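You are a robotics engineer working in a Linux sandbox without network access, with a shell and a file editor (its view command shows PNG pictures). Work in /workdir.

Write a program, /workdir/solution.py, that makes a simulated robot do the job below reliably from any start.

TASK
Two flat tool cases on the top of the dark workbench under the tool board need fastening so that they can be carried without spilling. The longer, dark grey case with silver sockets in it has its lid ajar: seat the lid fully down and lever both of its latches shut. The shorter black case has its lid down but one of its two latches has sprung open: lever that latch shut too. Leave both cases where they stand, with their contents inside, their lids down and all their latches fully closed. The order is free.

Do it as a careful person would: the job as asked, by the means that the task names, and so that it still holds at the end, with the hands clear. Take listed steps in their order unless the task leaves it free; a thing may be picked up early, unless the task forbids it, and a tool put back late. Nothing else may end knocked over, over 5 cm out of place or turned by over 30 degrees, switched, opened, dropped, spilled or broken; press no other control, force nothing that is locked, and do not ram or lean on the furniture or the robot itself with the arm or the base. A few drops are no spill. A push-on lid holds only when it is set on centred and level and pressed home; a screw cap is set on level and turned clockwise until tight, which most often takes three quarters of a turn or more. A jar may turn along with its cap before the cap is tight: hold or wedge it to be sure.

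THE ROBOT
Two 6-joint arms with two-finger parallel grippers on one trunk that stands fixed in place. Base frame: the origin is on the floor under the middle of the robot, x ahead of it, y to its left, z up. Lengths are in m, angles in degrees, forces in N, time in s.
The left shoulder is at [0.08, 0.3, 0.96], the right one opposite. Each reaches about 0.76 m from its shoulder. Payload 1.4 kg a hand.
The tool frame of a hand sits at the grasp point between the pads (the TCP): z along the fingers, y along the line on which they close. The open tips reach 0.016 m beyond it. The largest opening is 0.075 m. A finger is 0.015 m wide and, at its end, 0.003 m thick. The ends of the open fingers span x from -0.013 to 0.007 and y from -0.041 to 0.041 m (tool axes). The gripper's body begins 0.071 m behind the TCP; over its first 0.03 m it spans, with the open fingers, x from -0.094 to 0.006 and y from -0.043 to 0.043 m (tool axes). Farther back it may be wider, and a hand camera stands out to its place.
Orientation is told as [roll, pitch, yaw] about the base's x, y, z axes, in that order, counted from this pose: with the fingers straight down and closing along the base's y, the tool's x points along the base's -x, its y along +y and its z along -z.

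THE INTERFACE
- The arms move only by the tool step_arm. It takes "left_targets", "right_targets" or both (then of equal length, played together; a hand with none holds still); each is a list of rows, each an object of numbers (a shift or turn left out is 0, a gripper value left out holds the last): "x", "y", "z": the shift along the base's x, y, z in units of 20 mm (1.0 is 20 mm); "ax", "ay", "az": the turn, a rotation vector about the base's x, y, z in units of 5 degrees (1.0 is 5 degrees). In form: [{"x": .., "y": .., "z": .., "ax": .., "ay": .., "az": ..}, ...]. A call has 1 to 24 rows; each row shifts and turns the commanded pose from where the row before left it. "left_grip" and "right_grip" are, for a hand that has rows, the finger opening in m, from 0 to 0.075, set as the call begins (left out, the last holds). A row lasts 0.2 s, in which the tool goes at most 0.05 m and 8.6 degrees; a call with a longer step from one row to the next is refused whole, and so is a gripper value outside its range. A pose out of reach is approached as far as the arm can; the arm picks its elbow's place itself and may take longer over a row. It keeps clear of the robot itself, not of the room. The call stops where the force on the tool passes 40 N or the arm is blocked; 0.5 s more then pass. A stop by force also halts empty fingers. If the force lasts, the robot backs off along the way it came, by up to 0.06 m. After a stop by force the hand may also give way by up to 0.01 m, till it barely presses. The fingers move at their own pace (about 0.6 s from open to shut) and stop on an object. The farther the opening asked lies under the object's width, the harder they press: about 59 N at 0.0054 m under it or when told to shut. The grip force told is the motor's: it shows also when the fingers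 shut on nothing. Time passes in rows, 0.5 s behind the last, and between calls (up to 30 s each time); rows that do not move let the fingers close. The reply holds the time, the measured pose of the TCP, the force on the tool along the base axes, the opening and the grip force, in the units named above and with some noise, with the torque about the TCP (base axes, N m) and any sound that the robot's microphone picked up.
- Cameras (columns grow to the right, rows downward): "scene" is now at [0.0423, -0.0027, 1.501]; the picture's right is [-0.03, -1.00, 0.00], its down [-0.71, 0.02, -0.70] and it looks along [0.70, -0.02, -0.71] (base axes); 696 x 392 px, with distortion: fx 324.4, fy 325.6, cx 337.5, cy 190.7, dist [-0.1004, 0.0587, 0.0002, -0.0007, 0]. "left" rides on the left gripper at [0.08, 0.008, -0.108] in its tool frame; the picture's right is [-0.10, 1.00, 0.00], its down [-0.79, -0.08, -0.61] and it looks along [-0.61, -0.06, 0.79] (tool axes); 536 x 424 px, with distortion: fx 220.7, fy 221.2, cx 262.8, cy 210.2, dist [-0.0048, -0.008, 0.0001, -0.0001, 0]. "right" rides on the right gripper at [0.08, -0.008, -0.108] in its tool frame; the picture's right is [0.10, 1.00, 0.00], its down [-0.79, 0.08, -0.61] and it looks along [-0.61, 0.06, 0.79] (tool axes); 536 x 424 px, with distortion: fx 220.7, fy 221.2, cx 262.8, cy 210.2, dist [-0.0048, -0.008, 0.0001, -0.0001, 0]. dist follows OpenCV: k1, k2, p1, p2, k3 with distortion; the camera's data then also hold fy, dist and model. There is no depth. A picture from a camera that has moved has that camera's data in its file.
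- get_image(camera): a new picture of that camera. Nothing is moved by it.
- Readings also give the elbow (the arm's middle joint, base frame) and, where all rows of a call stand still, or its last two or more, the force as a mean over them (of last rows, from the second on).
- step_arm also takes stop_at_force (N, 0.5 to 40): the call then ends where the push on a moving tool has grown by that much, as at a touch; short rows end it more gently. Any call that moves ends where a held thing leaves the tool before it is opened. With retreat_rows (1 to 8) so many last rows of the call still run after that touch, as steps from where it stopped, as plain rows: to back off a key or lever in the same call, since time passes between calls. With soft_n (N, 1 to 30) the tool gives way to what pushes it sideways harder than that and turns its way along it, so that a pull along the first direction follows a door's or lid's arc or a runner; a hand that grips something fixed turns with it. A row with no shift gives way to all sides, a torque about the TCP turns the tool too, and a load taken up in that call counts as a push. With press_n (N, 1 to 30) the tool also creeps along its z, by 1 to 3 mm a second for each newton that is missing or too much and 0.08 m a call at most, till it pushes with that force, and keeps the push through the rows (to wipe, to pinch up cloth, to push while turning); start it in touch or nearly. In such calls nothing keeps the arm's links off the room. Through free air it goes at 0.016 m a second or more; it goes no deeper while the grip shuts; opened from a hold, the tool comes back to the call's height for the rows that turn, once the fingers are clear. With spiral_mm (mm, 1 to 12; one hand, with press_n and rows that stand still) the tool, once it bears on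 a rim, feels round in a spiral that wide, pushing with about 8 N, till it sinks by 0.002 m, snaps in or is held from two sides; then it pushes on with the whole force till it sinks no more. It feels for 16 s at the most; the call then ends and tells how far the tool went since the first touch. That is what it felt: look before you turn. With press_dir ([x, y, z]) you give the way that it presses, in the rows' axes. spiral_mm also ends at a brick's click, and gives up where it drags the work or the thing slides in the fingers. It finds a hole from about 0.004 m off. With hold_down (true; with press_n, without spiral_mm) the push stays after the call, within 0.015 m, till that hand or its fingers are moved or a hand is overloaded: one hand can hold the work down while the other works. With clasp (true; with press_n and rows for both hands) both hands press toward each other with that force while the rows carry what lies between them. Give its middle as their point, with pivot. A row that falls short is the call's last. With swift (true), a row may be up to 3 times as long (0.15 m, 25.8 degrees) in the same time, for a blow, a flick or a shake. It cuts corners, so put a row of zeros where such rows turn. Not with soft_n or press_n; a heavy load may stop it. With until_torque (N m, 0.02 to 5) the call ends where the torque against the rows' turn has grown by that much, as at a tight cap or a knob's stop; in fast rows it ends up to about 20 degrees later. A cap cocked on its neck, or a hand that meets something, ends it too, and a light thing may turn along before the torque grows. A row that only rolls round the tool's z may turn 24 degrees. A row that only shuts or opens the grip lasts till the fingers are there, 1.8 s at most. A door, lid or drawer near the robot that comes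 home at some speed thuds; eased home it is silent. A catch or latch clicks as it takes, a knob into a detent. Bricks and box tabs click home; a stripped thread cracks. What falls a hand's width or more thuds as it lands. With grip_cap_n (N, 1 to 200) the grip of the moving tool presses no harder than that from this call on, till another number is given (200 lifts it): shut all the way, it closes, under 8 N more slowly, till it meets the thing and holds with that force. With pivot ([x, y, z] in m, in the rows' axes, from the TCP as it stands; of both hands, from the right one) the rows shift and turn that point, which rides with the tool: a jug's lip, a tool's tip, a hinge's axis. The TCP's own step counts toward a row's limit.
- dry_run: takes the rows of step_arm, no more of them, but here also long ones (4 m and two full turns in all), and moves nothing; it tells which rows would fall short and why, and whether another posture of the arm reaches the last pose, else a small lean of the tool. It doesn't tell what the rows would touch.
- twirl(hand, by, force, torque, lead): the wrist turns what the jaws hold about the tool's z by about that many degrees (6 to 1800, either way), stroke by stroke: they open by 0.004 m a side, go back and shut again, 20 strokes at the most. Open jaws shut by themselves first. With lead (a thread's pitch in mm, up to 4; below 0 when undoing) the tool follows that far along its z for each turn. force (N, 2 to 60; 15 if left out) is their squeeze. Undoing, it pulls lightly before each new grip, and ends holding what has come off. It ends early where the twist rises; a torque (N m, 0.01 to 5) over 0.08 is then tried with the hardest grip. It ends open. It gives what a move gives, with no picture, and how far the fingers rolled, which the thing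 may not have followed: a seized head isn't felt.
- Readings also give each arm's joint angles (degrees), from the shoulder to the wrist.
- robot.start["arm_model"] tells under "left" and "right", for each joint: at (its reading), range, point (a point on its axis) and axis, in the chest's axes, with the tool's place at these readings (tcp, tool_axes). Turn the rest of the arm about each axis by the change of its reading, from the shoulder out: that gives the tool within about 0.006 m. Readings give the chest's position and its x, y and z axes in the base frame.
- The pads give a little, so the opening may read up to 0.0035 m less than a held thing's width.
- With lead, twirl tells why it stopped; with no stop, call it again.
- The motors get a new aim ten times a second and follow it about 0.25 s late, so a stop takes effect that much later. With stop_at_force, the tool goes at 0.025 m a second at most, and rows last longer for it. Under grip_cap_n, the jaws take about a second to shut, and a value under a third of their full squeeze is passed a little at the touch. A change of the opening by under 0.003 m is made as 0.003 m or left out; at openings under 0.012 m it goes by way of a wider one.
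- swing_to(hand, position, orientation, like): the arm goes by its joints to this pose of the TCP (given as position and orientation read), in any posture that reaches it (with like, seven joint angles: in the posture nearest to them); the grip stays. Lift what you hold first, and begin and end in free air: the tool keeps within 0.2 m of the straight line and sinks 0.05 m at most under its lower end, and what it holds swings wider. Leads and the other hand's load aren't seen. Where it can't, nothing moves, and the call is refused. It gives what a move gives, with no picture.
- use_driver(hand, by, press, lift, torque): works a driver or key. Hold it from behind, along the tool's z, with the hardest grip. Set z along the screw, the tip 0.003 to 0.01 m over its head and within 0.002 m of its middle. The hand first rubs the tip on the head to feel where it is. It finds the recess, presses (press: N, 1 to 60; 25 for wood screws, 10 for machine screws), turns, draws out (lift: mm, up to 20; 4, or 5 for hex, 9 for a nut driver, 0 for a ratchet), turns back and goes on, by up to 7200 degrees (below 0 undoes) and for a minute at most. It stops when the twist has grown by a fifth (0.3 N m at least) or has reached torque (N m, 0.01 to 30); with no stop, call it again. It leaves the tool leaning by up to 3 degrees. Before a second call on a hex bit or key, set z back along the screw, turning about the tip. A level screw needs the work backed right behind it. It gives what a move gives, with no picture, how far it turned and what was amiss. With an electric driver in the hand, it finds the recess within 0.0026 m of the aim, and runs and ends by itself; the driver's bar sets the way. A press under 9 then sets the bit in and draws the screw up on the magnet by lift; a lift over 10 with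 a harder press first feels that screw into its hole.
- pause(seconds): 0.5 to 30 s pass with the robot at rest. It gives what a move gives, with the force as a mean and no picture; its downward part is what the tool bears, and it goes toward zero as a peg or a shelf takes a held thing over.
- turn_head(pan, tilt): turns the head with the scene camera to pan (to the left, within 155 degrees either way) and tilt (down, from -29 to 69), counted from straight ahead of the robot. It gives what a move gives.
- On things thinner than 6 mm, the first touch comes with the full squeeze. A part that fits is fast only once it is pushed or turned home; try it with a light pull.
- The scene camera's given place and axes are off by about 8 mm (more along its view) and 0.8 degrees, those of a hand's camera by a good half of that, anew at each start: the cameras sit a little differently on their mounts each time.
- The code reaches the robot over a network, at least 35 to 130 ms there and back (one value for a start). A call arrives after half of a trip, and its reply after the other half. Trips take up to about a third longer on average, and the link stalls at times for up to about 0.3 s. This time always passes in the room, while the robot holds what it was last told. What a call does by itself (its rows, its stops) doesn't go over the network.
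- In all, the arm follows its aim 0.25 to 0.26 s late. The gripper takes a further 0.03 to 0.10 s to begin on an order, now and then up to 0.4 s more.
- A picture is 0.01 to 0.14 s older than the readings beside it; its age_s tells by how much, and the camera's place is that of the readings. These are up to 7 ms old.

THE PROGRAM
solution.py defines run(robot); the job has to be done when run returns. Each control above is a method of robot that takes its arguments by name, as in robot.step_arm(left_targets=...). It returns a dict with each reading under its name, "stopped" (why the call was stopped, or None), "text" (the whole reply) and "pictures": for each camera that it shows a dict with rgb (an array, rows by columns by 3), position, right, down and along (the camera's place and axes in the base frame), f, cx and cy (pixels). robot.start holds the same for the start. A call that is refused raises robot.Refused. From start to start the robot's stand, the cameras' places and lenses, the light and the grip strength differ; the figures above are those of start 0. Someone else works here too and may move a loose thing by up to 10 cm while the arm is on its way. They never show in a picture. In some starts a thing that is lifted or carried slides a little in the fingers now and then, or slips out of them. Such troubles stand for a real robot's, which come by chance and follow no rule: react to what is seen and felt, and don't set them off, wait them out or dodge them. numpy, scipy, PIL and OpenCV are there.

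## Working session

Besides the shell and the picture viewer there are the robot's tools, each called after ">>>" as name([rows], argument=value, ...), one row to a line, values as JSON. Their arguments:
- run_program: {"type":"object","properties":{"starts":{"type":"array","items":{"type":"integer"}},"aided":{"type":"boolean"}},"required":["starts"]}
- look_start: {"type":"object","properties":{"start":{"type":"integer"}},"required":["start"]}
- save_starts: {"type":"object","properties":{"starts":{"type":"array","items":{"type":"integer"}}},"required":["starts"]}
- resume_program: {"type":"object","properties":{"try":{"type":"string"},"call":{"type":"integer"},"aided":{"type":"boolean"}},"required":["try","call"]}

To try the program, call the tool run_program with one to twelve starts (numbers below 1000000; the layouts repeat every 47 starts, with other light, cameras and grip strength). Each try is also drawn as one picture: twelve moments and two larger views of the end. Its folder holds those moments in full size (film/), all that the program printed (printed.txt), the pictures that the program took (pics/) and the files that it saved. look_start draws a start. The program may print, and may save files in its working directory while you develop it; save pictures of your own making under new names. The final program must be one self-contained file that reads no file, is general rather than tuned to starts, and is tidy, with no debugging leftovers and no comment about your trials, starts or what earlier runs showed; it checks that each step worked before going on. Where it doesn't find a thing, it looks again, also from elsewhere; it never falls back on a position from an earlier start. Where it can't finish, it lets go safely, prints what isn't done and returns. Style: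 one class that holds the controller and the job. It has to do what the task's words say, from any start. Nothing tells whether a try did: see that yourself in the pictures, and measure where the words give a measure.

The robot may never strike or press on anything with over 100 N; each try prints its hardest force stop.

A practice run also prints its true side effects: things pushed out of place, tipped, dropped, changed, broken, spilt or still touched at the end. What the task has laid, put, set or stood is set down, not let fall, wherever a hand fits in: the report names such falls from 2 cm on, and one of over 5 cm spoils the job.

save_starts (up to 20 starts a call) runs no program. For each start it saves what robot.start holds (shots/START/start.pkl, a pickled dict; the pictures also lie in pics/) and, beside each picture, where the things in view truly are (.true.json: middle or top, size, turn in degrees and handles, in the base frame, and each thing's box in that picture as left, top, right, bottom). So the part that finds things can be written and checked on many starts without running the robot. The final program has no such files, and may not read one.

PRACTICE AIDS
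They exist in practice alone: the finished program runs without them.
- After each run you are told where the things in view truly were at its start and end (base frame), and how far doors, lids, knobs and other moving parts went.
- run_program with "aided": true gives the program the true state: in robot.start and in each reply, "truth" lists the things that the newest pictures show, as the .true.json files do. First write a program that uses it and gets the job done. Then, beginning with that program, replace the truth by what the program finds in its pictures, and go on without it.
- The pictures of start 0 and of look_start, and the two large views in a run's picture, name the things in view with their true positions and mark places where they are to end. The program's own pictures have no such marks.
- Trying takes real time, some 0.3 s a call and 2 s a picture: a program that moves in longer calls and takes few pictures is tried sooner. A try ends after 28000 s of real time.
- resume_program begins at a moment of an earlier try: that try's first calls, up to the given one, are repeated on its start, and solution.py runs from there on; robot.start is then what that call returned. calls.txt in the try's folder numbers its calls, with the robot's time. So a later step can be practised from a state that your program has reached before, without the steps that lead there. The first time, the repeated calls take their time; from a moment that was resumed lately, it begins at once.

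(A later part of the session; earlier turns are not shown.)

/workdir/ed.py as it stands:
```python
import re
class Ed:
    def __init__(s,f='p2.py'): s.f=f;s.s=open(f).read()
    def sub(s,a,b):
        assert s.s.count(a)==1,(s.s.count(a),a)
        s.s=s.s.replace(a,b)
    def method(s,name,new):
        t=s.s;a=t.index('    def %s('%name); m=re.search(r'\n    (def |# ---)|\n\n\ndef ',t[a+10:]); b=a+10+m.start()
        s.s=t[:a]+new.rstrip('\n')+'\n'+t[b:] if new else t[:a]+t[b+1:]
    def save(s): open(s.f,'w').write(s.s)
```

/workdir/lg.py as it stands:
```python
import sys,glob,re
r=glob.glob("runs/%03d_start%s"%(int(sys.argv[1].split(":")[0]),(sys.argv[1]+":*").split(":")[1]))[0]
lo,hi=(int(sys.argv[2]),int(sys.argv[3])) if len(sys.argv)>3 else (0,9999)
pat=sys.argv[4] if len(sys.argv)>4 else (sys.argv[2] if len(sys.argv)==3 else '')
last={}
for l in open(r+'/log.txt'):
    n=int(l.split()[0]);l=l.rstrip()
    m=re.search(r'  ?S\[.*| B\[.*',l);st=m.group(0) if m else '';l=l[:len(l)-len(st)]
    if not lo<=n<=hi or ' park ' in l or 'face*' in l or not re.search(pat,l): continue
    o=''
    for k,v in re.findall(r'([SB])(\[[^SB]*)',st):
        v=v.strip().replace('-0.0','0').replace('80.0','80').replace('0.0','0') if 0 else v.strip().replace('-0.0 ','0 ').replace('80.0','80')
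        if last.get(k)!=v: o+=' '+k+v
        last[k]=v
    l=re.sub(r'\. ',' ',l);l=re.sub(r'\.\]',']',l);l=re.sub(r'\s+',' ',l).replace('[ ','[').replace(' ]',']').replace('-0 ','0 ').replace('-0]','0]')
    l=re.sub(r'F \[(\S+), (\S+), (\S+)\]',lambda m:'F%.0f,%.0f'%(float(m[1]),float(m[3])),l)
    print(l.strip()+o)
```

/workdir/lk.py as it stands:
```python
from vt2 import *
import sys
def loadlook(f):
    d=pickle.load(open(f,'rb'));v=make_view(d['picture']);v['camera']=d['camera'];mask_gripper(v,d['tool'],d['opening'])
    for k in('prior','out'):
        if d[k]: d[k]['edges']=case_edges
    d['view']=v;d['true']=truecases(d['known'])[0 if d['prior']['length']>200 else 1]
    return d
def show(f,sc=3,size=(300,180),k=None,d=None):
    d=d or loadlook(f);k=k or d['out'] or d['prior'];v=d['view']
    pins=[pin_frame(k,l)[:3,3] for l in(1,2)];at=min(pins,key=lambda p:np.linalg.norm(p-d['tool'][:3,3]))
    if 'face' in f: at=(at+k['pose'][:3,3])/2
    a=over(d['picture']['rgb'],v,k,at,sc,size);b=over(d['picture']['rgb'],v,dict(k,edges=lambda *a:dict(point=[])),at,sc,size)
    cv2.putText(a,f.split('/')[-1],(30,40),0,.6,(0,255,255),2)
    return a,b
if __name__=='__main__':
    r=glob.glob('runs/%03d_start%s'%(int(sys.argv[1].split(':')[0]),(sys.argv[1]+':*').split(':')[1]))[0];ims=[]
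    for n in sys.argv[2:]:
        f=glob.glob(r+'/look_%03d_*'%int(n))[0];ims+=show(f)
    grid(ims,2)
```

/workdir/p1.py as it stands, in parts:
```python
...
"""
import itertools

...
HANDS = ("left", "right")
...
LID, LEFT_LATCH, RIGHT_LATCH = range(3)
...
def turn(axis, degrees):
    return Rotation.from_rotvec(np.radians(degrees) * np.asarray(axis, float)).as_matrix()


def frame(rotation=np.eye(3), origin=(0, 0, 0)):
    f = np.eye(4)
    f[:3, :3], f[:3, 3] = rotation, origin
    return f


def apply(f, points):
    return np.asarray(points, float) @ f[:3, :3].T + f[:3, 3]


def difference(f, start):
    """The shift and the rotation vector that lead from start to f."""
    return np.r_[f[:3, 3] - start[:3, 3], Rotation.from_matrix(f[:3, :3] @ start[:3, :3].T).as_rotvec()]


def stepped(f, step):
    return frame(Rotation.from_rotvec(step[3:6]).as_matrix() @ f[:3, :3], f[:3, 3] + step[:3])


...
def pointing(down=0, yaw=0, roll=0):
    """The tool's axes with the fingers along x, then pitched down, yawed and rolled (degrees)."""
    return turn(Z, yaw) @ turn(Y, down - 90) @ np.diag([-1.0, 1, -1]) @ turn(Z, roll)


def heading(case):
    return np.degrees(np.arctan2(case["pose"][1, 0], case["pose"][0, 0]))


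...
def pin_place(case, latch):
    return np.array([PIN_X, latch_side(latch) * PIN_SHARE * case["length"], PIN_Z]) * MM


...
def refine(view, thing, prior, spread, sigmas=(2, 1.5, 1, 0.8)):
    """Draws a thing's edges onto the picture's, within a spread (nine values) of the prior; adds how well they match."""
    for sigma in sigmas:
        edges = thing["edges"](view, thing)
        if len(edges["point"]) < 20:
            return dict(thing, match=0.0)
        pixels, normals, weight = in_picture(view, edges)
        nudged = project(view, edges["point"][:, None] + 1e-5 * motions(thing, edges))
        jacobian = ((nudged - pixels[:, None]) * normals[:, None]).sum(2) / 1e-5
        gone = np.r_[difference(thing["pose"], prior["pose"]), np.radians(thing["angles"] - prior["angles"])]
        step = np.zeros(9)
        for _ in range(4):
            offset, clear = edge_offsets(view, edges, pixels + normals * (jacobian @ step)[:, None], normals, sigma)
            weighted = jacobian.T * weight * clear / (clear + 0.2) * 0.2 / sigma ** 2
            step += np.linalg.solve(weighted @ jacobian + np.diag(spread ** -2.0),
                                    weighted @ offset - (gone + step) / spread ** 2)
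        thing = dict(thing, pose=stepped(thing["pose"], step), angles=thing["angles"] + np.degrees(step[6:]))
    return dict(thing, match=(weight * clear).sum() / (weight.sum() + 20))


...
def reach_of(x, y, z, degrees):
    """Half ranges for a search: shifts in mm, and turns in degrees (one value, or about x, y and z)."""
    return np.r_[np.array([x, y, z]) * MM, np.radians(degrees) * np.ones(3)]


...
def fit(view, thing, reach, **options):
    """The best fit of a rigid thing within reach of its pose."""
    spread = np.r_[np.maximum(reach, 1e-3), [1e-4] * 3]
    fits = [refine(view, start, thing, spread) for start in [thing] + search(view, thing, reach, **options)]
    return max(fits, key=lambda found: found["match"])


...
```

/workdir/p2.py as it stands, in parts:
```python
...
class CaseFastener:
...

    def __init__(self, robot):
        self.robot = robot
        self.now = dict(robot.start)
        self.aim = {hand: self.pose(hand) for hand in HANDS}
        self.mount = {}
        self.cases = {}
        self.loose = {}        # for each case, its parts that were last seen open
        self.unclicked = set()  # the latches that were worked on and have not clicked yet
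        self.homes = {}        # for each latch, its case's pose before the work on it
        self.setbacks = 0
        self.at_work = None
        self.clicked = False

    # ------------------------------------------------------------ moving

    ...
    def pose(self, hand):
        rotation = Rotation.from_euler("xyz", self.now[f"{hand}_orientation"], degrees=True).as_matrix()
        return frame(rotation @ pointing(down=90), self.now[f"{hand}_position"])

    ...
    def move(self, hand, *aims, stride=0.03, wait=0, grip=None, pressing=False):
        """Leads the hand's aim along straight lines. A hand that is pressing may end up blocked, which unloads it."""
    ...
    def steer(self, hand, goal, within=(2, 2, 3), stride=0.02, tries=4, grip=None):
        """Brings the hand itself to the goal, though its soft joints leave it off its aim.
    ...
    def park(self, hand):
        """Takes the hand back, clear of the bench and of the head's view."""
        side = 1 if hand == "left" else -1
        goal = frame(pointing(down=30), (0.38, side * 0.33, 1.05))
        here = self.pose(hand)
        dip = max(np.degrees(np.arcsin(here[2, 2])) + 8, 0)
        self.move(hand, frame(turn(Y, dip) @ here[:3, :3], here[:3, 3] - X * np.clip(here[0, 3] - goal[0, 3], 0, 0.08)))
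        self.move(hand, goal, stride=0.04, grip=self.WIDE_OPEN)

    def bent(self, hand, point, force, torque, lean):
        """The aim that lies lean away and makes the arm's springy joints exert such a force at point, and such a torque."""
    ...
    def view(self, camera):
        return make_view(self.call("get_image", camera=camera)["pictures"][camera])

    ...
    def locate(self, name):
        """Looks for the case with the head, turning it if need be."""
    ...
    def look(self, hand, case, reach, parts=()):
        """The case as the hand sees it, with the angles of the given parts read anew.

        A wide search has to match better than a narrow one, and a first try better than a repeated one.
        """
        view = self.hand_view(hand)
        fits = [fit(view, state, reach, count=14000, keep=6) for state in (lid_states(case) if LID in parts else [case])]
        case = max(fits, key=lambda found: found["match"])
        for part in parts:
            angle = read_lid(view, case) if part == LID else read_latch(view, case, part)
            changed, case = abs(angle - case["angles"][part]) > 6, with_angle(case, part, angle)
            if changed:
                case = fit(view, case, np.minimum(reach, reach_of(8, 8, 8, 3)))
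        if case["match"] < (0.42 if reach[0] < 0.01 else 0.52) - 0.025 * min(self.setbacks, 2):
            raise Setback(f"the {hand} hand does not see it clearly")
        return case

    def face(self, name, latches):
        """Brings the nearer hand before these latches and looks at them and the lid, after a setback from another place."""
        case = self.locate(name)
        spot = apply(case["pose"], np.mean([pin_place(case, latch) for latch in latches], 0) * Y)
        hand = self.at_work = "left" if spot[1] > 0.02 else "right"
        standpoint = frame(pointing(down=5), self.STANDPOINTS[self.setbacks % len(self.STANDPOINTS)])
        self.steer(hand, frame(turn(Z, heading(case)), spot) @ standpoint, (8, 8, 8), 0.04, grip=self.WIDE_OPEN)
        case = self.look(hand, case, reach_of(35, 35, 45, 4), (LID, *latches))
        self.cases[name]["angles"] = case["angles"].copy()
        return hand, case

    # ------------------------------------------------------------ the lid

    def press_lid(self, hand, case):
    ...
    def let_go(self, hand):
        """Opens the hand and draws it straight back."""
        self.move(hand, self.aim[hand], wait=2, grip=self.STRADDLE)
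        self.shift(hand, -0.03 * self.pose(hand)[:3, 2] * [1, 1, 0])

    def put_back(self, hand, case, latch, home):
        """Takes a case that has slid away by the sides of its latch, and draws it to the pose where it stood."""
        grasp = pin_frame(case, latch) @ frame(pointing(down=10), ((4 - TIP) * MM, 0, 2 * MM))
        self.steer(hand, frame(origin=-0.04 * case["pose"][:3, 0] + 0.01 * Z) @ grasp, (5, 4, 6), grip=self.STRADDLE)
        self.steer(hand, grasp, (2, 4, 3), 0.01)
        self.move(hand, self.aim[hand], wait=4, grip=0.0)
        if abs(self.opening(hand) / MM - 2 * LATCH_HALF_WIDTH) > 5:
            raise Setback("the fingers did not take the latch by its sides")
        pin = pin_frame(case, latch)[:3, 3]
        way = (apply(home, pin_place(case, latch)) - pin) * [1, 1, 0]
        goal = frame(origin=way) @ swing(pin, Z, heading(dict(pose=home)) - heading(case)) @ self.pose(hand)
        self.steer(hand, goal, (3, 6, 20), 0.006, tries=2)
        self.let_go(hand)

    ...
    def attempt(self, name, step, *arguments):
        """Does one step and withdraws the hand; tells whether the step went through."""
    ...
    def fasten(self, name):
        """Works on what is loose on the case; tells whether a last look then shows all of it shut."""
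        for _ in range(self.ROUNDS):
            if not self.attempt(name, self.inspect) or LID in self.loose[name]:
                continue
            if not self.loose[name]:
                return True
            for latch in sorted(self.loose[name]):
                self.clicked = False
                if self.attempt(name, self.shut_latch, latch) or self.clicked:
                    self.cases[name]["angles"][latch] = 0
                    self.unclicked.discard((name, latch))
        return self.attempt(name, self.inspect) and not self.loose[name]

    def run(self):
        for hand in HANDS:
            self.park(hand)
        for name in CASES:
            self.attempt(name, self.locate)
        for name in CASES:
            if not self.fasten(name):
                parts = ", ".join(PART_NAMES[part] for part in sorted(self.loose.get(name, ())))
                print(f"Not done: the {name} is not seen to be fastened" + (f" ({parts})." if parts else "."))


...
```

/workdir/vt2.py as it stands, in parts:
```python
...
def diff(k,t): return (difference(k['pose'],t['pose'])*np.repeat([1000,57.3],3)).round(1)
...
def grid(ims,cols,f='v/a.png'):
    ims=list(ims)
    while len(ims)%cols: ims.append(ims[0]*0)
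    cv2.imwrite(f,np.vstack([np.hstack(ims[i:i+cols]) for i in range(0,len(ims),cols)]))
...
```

```bash
cd /workdir && python lg.py 40:24 60 175 'LOOK|put_back|let_go|SCENE' | cut -c1-170; for s in 21 23; do echo; python lg.py 40:$s 0 999 'put_back' | cut -c1-170; done; python pin.py 40
```

```text
60 let_go* l [-27.9 -5.1 -35.8] p-8 e [3 -1 -9] [1 1 -1] F7,0 T0.01 w59.8 S[0 0.0 80]7 8 t0 B[0 80 0.0]0 0 t2
63 SCENE socket case match 0.50 0.49 [648.6 17.1 1060.8] 1.8
65 LOOK face match 0.62 moved [-7 -16.5 29.8 -1.1 -3.5 -2] angles [-0.2 0 80]
68 LOOK look_at_latch match 0.66 moved [-5.5 -4.3 -0.3 0.2 1.2 -0.3] angles [-0.2 0 80] tip [-53.5 4.8 -10.5]
83 let_go r [21.3 0.8 4.1] p2 e [0 1 0] [0 0 0] F2,0 T0.08 w59.5 S[0 0.0 16.6]13 36 t0
84 let_go* r [-4.7 1.7 -2.8] p1 e [4 1 -7] [0 1 1] F6,0 T0.06 w59.5
87 SCENE socket case match 0.50 0.48 [665.8 16.9 1060.4] 8.6
89 LOOK face FAILED
91 let_go r [521.4 8.9 1138.2] p-4 e [1 0 3] [0 -1 0] F0,1 T0.05 w59.5
92 let_go* r [493.2 5.1 1128.5] p-5 e [2 1 -7] [-1 0 0] F4,2 T0.08 w59.5
95 SCENE socket case match 0.51 0.48 [666.2 16.4 1060.2] 8.9
97 LOOK face match 0.57 moved [-7.1 -18.1 34 -1.7 -2.6 -0.9] angles [0 -4.9 22.1]
100 SCENE socket case match 0.57 0.56 [666.6 17 1059.7] 7.9
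102 LOOK face match 0.51 moved [-9.6 -17.7 29.5 -1.1 -2.7 -1.5] angles [0.1 -4.9 19.5]
103 put_back* r [612.1 -98.1 1121.4] p-7 e [-3 3 2] [0 -1 0] F-7,-4 T-0.09 w59.5
104 put_back* r [653.1 -99.3 1108.6] p-8 e [-2 1 3] [1 -1 0] F-9,-2 T0.00 w59.5
105 put_back r [652.9 -99.4 1108.4] p-8 e [-3 1 3] [0 -1 0] F-6,-1 T-0.12 w33.5
106 put_back* r [633.1 -94.8 1108.4] p-8 e [5 3 3] [1 -1 1] F4,2 T0.15 w33.5 S[0 0.0 16.8]14 18 t0
107 put_back* r [627.7 -97 1108.6] p-8 e [5 3 3] [1 -2 1] F10,4 T0.20 w33.5 S[0 0.0 16.8]12 13 t0
108 let_go r [626 -97.4 1104.5] p-9 e [3 3 -1] [1 -1 0] F3,1 T-0.08 w59.5 S[0 0.0 16.9]12 13 t0
109 let_go* r [595.8 -98.2 1098.2] p-10 e [3 1 -7] [0 0 0] F8,2 T0.10 w59.5
112 SCENE socket case match 0.55 0.56 [654.6 16.5 1059.6] 1.0
114 LOOK face match 0.61 moved [-9.6 -17 30.2 -0.8 -3 -1.2] angles [-0.1 -4.9 22.4]
118 LOOK look_at_latch match 0.58 moved [-3.4 -4.2 0.4 0.3 0.8 -1.1] angles [-0.1 -4.9 4.8] tip [-51 4.6 -8.4]
122 LOOK come_before match 0.51 moved [0.4 -0.3 -0.9 -0.2 0.1 1.1] angles [-0.1 -4.9 20.1] tip [-12.8 0.6 -6.1]
128 LOOK straddle match 0.53 moved [1.7 1 -0.9 -0.2 0 -0.3] angles [-0.1 -4.9 20.1] tip [1.5 -0.4 -5.9]
139 let_go r [1.3 5.9 -10.1] p-6 e [0 0 18] [0 -2 0] F1,1 T-0.06 w60.1 S[0 0.0 0.0]16 17 t0
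140 let_go* r [-27.6 8.2 -33.9] p-9 e [3 2 -6] [0 1 1] F3,-1 T-0.07 w60.5
143 SCENE socket case match 0.56 0.53 [659.2 19.3 1059] 1.8
145 LOOK face match 0.57 moved [-20.5 -13.8 29.6 -1 1.2 -0.9] angles [0 3.1 2.8]
148 SCENE bit case match 0.59 0.58 [639.3 -228 1063.4] 1.0
150 LOOK face match 0.61 moved [-8.8 -21.6 30.1 -2.6 -4.6 -1.7] angles [0.1 80 8.7]
153 SCENE bit case match 0.61 0.54 [640.2 -228 1062.8] 0.8
155 LOOK face match 0.58 moved [-9.2 -21.2 32.8 -1.8 -4.3 0] angles [0.4 80 8.7]
158 LOOK look_at_latch match 0.57 moved [-3.3 -2.5 -2.2 0 -0.7 -1.2] angles [0.4 80 8.7] tip [-56.4 0.6 -4.7]

100 put_back* r [612.2 2 1109] p-6 e [-3 -2 3] [1 0 0] F-7,-2 T-0.03 w59.6 S[0 0.0 13.1]14 32 t0 B[0 80 0.0]0 0 t2
101 put_back* r [613.7 1.6 1104.1] p-7 e [-3 -1 4] [0 0 0] F-9,-4 T-0.06 w59.6
102 put_back* r [653.8 2.2 1095.6] p-7 e [-3 -2 4] [0 0 0] F-12,-4 T-0.07 w59.6
103 put_back r [654.3 1.9 1095.8] p-7 e [-2 -2 5] [0 0 0] F-2,1 T0.00 w33.7
104 put_back* r [634 5.2 1095.7] p-7 e [5 0 4] [1 -1 1] F8,3 T0.19 w33.7 S[0 0.0 13.3]14 13 t1
105 put_back* r [628.7 4 1095.6] p-7 e [6 1 4] [1 -1 1] F7,3 T0.14 w33.7 S[0 0.0 13.3]12 8 t0
186 put_back* r [608.8 -52.5 1099.8] p-5 e [-7 2 -5] [-1 0 2] F-6,-2 T0.04 w59.9 S[0 0.0 0.0]13 7 t0 B[0 15.2 0.0]35 -7 t3
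187 put_back* r [652.2 -63.4 1097.1] p-5 e [-6 5 1] [0 -1 2] F-8,-2 T-0.10 w59.9 S[0 0.0 0.0]18 34 t0
188 put_back* r [653 -68.7 1092.7] p-5 e [-4 3 2] [0 -1 2] F1,0 T-0.10 w59.9 S[0 0.0 0.0]18 35 t0
189 put_back* r [652.2 -67.7 1091] p-6 e [-3 2 1] [-1 -1 2] F2,1 T-0.01 w59.9
190 put_back r [652.6 -68.2 1090.1] p-6 e [-3 2 0] [-1 -1 2] F-2,1 T0.01 w33.7
191 put_back* r [619 -74.7 1091] p-5 e [0 5 1] [-1 -2 1] F6,2 T0.15 w33.7 B[0 15.1 0.0]2 1 t3

97 put_back* r [610.1 -46.1 1117.9] p-5 e [-3 0 2] [0 0 0] F-9,-4 T-0.05 w59.7 S[0 0.0 17.3]14 33 t0 B[0 80 0.0]0 0 t2
98 put_back* r [611.5 -48.3 1118.1] p-5 e [-1 2 7] [1 0 0] F-2,1 T-0.08 w59.7
99 put_back* r [645.8 -48.8 1101.2] p-6 e [-4 2 3] [1 0 0] F-8,-2 T-0.08 w59.7
100 put_back* r [647.7 -49 1103.6] p-6 e [-5 2 2] [0 0 0] F-7,-2 T-0.08 w59.7
101 put_back r [648.4 -47.9 1104.9] p-6 e [-4 3 3] [0 0 0] F-1,1 T0.12 w33.6 S[0 0.0 17.3]14 34 t0
102 put_back* r [627.1 -44.8 1104.6] p-5 e [3 3 3] [1 0 1] F6,3 T0.21 w33.6 S[0 0.0 17.5]15 15 t1
103 put_back* r [623.2 -44.4 1104.6] p-5 e [5 2 3] [1 -1 1] F5,2 T0.07 w33.6 S[0 0.0 17.5]15 11 t1
184 put_back* r [616.2 -94.1 1114.1] p-5 e [-2 5 -3] [-1 -1 3] F-7,-0 T-0.03 w60.0 S[0 0.0 0.0]21 16 t0 B[0 14.6 0.0]44 -9 t3
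185 put_back* r [616.1 -96.2 1112.6] p-6 e [-3 6 -1] [-1 -1 3] F-9,-4 T-0.01 w60.0 S[0 0.0 0.0]22 16 t0
186 put_back* r [651.3 -118.5 1101.5] p-6 e [-4 5 -3] [-1 -1 2] F-9,-3 T-0.15 w60.0 S[0.0 0.0 0.0]24 32 t0 B[0 14.6 0.0]46 -10 t3
187 put_back r [652.7 -118.1 1102.9] p-6 e [-3 5 -2] [-1 -1 2] F-4,0 T-0.04 w33.4 S[0 0.0 0.0]24 32 t0 B[0 14.7 0.0]45 -9 t3
188 put_back* r [612.6 -130 1103.8] p-5 e [1 6 -1] [-2 -2 2] F6,2 T0.14 w33.4 B[0 14.7 0.0]3 4 t3
189 put_back* r [611.2 -130.3 1103.6] p-5 e [2 6 0] [-3 -3 2] F-2,0 T-0.26 w33.4 B[0 14.7 0.0]1 4 t3
040:21 B1r p12.4 y -0 r  1 lo 2.3 up -4.6 w32.2 a15>16 | p-3 y1 r-0 lo-0 up1 a7.2 x0 | p-9 y0 r-1 lo3 up8 a1.4 x3 | p-11 y-0 r-0 lo4 up10 a-0.0 x4* |
040:23 B1r p12.3 y -0 r  1 lo 2.6 up -4.3 w32.3 a15>16 | p-2 y-0 r-0 lo3 up4 a7.7 x0 | p-8 y-1 r-1 lo6 up10 a2.2 x2 | p-11 y-1 r-1 lo8 up14 a-0.0 x4* |
040:24 B1r p12.8 y -0 r  1 lo 3.1 up -4.0 w31.9 a14>19 | p-3 y1 r1 lo2 up3 a4.0 x-3 | p-8 y0 r1 lo5 up9 a-0.0 x0* |
040:21 S1l p13.6 y  1 r -1 lo 2.2 up -5.5 w32.6 a14>13 | p-4 y-0 r-0 lo1 up3 a0.4 x4* |
040:23 S1l p11.9 y  1 r -0 lo 2.9 up -3.8 w32.6 a11>12 | p-6 y-1 r-0 lo2 up5 a1.3 x2 | p-10 y-0 r-0 lo1 up7 a-0.0 x3* |
040:24 S1l p12.6 y  1 r -0 lo 2.8 up -4.2 w32.2 a13>16 | p-5 y0 r0 lo1 up4 a1.6 x0 | p-8 y0 r0 lo2 up6 a-0.0 x1* |
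040:21 S2r p12.8 y -0 r -1 lo 2.3 up -4.9 w32.6 a13>14 | p-6 y1 r-0 lo-3 up0 a1.3 x-1 | p-9 y1 r-0 lo-5 up0 a-0.0 x-1* |
040:23 S2r p14.0 y -1 r -1 lo 3.5 up -4.4 w32.6 a18>18 | p-3 y-0 r1 lo0 up2 a9.1 x1 | p-7 y-1 r1 lo0 up4 a0.9 x1 | p-10 y-1 r1 lo0 up6 a-0.0 x2* |
040:24 S2r p13.9 y -2 r -1 lo 3.0 up -4.9 w32.5 a17>18 | p-4 y-0 r-0 lo1 up3 a6.5 x-1 | p-8 y-0 r0 lo1 up6 a1.7 x-1 | p-10 y0 r0 lo2 up8 a0.0 x-1* |
```

```bash
cd /workdir && cat > e41.py <<'EOF'
from ed import *
e=Ed()
e.method('face','''    def face(self, name, latches):
        """Brings the nearer hand before these latches, and looks at them and the lid; a setback changes the standpoint."""
        case = self.locate(name)
        expected = dict(case, pose=frame(origin=self.head_error) @ case["pose"])
        spot = apply(expected["pose"], np.mean([pin_place(case, latch) for latch in latches], 0) * Y)
        hand = self.at_work = "left" if spot[1] > 0.02 else "right"
        standpoint = frame(pointing(down=5), self.STANDPOINTS[self.setbacks % len(self.STANDPOINTS)])
        self.steer(hand, frame(turn(Z, heading(case)), spot) @ standpoint, (8, 8, 8), 0.04, grip=self.WIDE_OPEN)
        case = self.look(hand, expected, reach_of(35, 35, 45, 4), (LID, *latches))
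        self.head_error += difference(case["pose"], expected["pose"])[:3] / 2
        self.cases[name]["angles"] = case["angles"].copy()
        return hand, case
''')
e.method('__init__','''    def __init__(self, robot):
        self.robot = robot
        self.now = dict(robot.start)
        self.aim = {hand: self.pose(hand) for hand in HANDS}
        self.mount = {}                # where each hand's camera truly sits
        self.head_error = np.zeros(3)  # from where the head sees a thing to where the hands see it
        self.cases = {}                # each case as the head last saw it
        self.loose = {}                # each case's parts that were last seen open
        self.homes = {}                # for each latch, its case's pose before the work on it
        self.unclicked = set()         # the latches that were worked on and have not clicked yet
        self.clicked = False
        self.at_work = None            # the hand that is away from its resting place
        self.setbacks = 0
''')
e.sub('''        self.move(hand, goal, stride=0.04, grip=self.WIDE_OPEN)
''','''        self.move(hand, goal, stride=0.04, grip=self.WIDE_OPEN)
        self.at_work = None
''')
e.sub("@ grasp, (5, 4, 6), grip=self.STRADDLE)\n        self.steer(hand, grasp, (2, 4, 3), 0.01)","@ grasp, (5, 3, 6), grip=0.05)\n        self.steer(hand, grasp, (2, 3, 3), 0.01)")
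e.method('attempt','''    def attempt(self, step, *arguments):
        """Does one step and takes the hand back, letting go first if the step fails; tells whether it went through."""
        try:
            step(*arguments)
            if self.at_work:
                self.park(self.at_work)
            return True
        except (Setback, self.robot.Refused) as setback:
            print(f"{arguments[0]}: {setback}")
            self.setbacks += 1
        for _ in range(self.TRIES):
            if self.at_work:
                with contextlib.suppress(Setback, self.robot.Refused):
                    self.move(self.at_work, self.pose(self.at_work), stride=0.015)
                    self.let_go(self.at_work)
                    self.park(self.at_work)
        return False
''')
e.s=e.s.replace('self.attempt(name, self.inspect)','self.attempt(self.inspect, name)').replace('self.attempt(name, self.shut_latch, latch)','self.attempt(self.shut_latch, name, latch)').replace('self.attempt(name, self.locate)','self.attempt(self.locate, name)')
e.sub("        for hand in HANDS:\n            self.park(hand)","        for hand in HANDS:\n            self.attempt(self.park, hand)")
e.save()
e=Ed('p1.py');e.sub('import itertools','import contextlib\nimport itertools');e.save()
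EOF
python e41.py && cat p1.py p2.py dev.py > solution.py && python -c "import solution" && cp p2.py p2_v41.py
cat > t_w2.py <<'EOF'
from lk import *
import time
rng=np.random.default_rng(0)
fs=sorted(glob.glob('runs/03[89]_*/look_*_face.pkl')+glob.glob('runs/040_*/look_*_face.pkl'));o=[]
R,cnt,keep=eval(sys.argv[1]);bad=[];n=0;t=time.time()
for f in rng.choice(fs,100,replace=False):
    d=loadlook(f);off=rng.normal(0,1,6)*[.016,.016,.024,.04,.04,.04]
    if not d['out']: continue
    p=dict(d['out'],pose=stepped(d['out']['pose'],off))
    c=fit(d['view'],p,reach_of(*R),count=cnt,keep=keep);e=np.linalg.norm(difference(c['pose'],d['out']['pose'])[:3])*1000;n+=1
    if e>8: bad.append((round(c['match'],2),round(d['out']['match'],2),int(e),(off[:3]*1000).round().tolist()))
print(sys.argv[1],n,len(bad),'%.1fs'%((time.time()-t)/n),bad)
EOF
(python t_w2.py "(35,35,45,4),14000,6" & python t_w2.py "(45,45,60,5),40000,10"; wait)
```

```text
(35,35,45,4),14000,6 100 5 0.9s [(0.31, 0.64, 68, [-24.0, 16.0, -46.0]), (0.29, 0.5, 89, [-28.0, -15.0, -75.0]), (0.44, 0.67, 74, [-6.0, -4.0, -94.0]), (0.71, 0.67, 74, [-25.0, 6.0, -27.0]), (0.37, 0.68, 72, [-4.0, -12.0, -58.0])]
(45,45,60,5),40000,10 100 3 1.4s [(0.49, 0.64, 113, [-24.0, 16.0, -46.0]), (0.42, 0.67, 69, [-6.0, -4.0, -94.0]), (0.7, 0.67, 75, [-25.0, 6.0, -27.0])]
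```

```bash
cd /workdir && cat > t_w3.py <<'EOF'
from lk import *
rng=np.random.default_rng(0)
fs=sorted(glob.glob('runs/03[89]_*/look_*_face.pkl')+glob.glob('runs/040_*/look_*_face.pkl'))
for f in rng.choice(fs,100,replace=False):
    off=rng.normal(0,1,6)*[.016,.016,.024,.04,.04,.04]
    if (off[:3]*1000).round().tolist()!=[-25,6,-27]: continue
    d=loadlook(f);print(f)
    p=dict(d['out'],pose=stepped(d['out']['pose'],off))
    c=fit(d['view'],p,reach_of(45,45,60,5),count=40000,keep=10);print(diff(c,d['out']),diff(d['out'],d['prior']),diff(d['out'],d['true']),c['angles'])
    grid([show(f,2,(400,200),k,d)[0] for k in(d['out'],c)],2)
EOF
python t_w3.py
```

```text
runs/039_start22/look_112_face.pkl
[-45.9  -6.2 -59.8   0.1   7.8   2.5] [-5.8 -7.4 -8.9  0.8 -1.6  1.3] [-1.9 -0.6 -5.3  0.2 -0.2  0.6] [ 0.272 80.     2.975]
```

View /workdir/v/a.png

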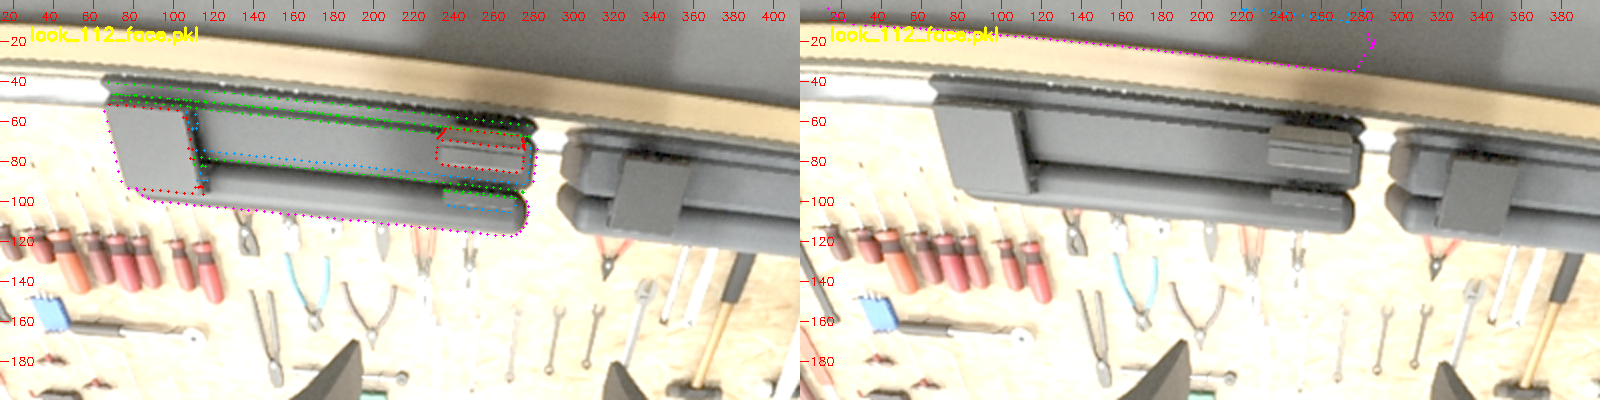

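```bash
cd /workdir && cat > e42.py <<'EOF'
from ed import *
e=Ed('p1.py')
e.sub('''            return dict(thing, match=0.0)''','''            return dict(thing, match=0.0, seen=0.0)''')
e.sub('''    return dict(thing, match=(weight * clear).sum() / (weight.sum() + 20))''','''    return dict(thing, match=(weight * clear).sum() / (weight.sum() + 20), seen=weight.sum())''')
e.sub('''    """The best fit of a rigid thing within reach of its pose."""''','''    """The best fit of a rigid thing within reach of its pose, leaving out those that have it largely out of view."""''')
e.sub('''    return max(fits, key=lambda found: found["match"])''','''    most = max(found["seen"] for found in fits)
    return max((found for found in fits if found["seen"] >= 0.55 * most), key=lambda found: found["match"])''')
e.save()
e=Ed()
e.sub('''        fits = [fit(view, state, reach, count=14000, keep=6) for''','''        effort = dict(count=40000, keep=10) if reach[0] > 0.02 else dict(count=14000, keep=6)
        fits = [fit(view, state, reach, **effort) for''')
e.sub("reach_of(35, 35, 45, 4)","reach_of(42, 42, 55, 5)")
e.save()
EOF
python e42.py; (python t_w2.py "(42,42,55,5),40000,10" & sed 's/default_rng(0)/default_rng(1)/' t_w2.py > t_w2b.py; python t_w2b.py "(42,42,55,5),40000,10"; wait); cat p1.py p2.py dev.py > solution.py && python -c "import solution"
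```

```text
(42,42,55,5),40000,10 98 2 1.4s [(0.42, 0.66, 93, [14.0, -15.0, -65.0]), (0.32, 0.68, 49, [-8.0, 13.0, -66.0])]
(42,42,55,5),40000,10 100 4 1.4s [(0.48, 0.64, 112, [-24.0, 16.0, -46.0]), (0.48, 0.5, 18, [-28.0, -15.0, -75.0]), (0.58, 0.57, 8, [14.0, -2.0, -8.0]), (0.45, 0.67, 75, [-6.0, -4.0, -94.0])]
```

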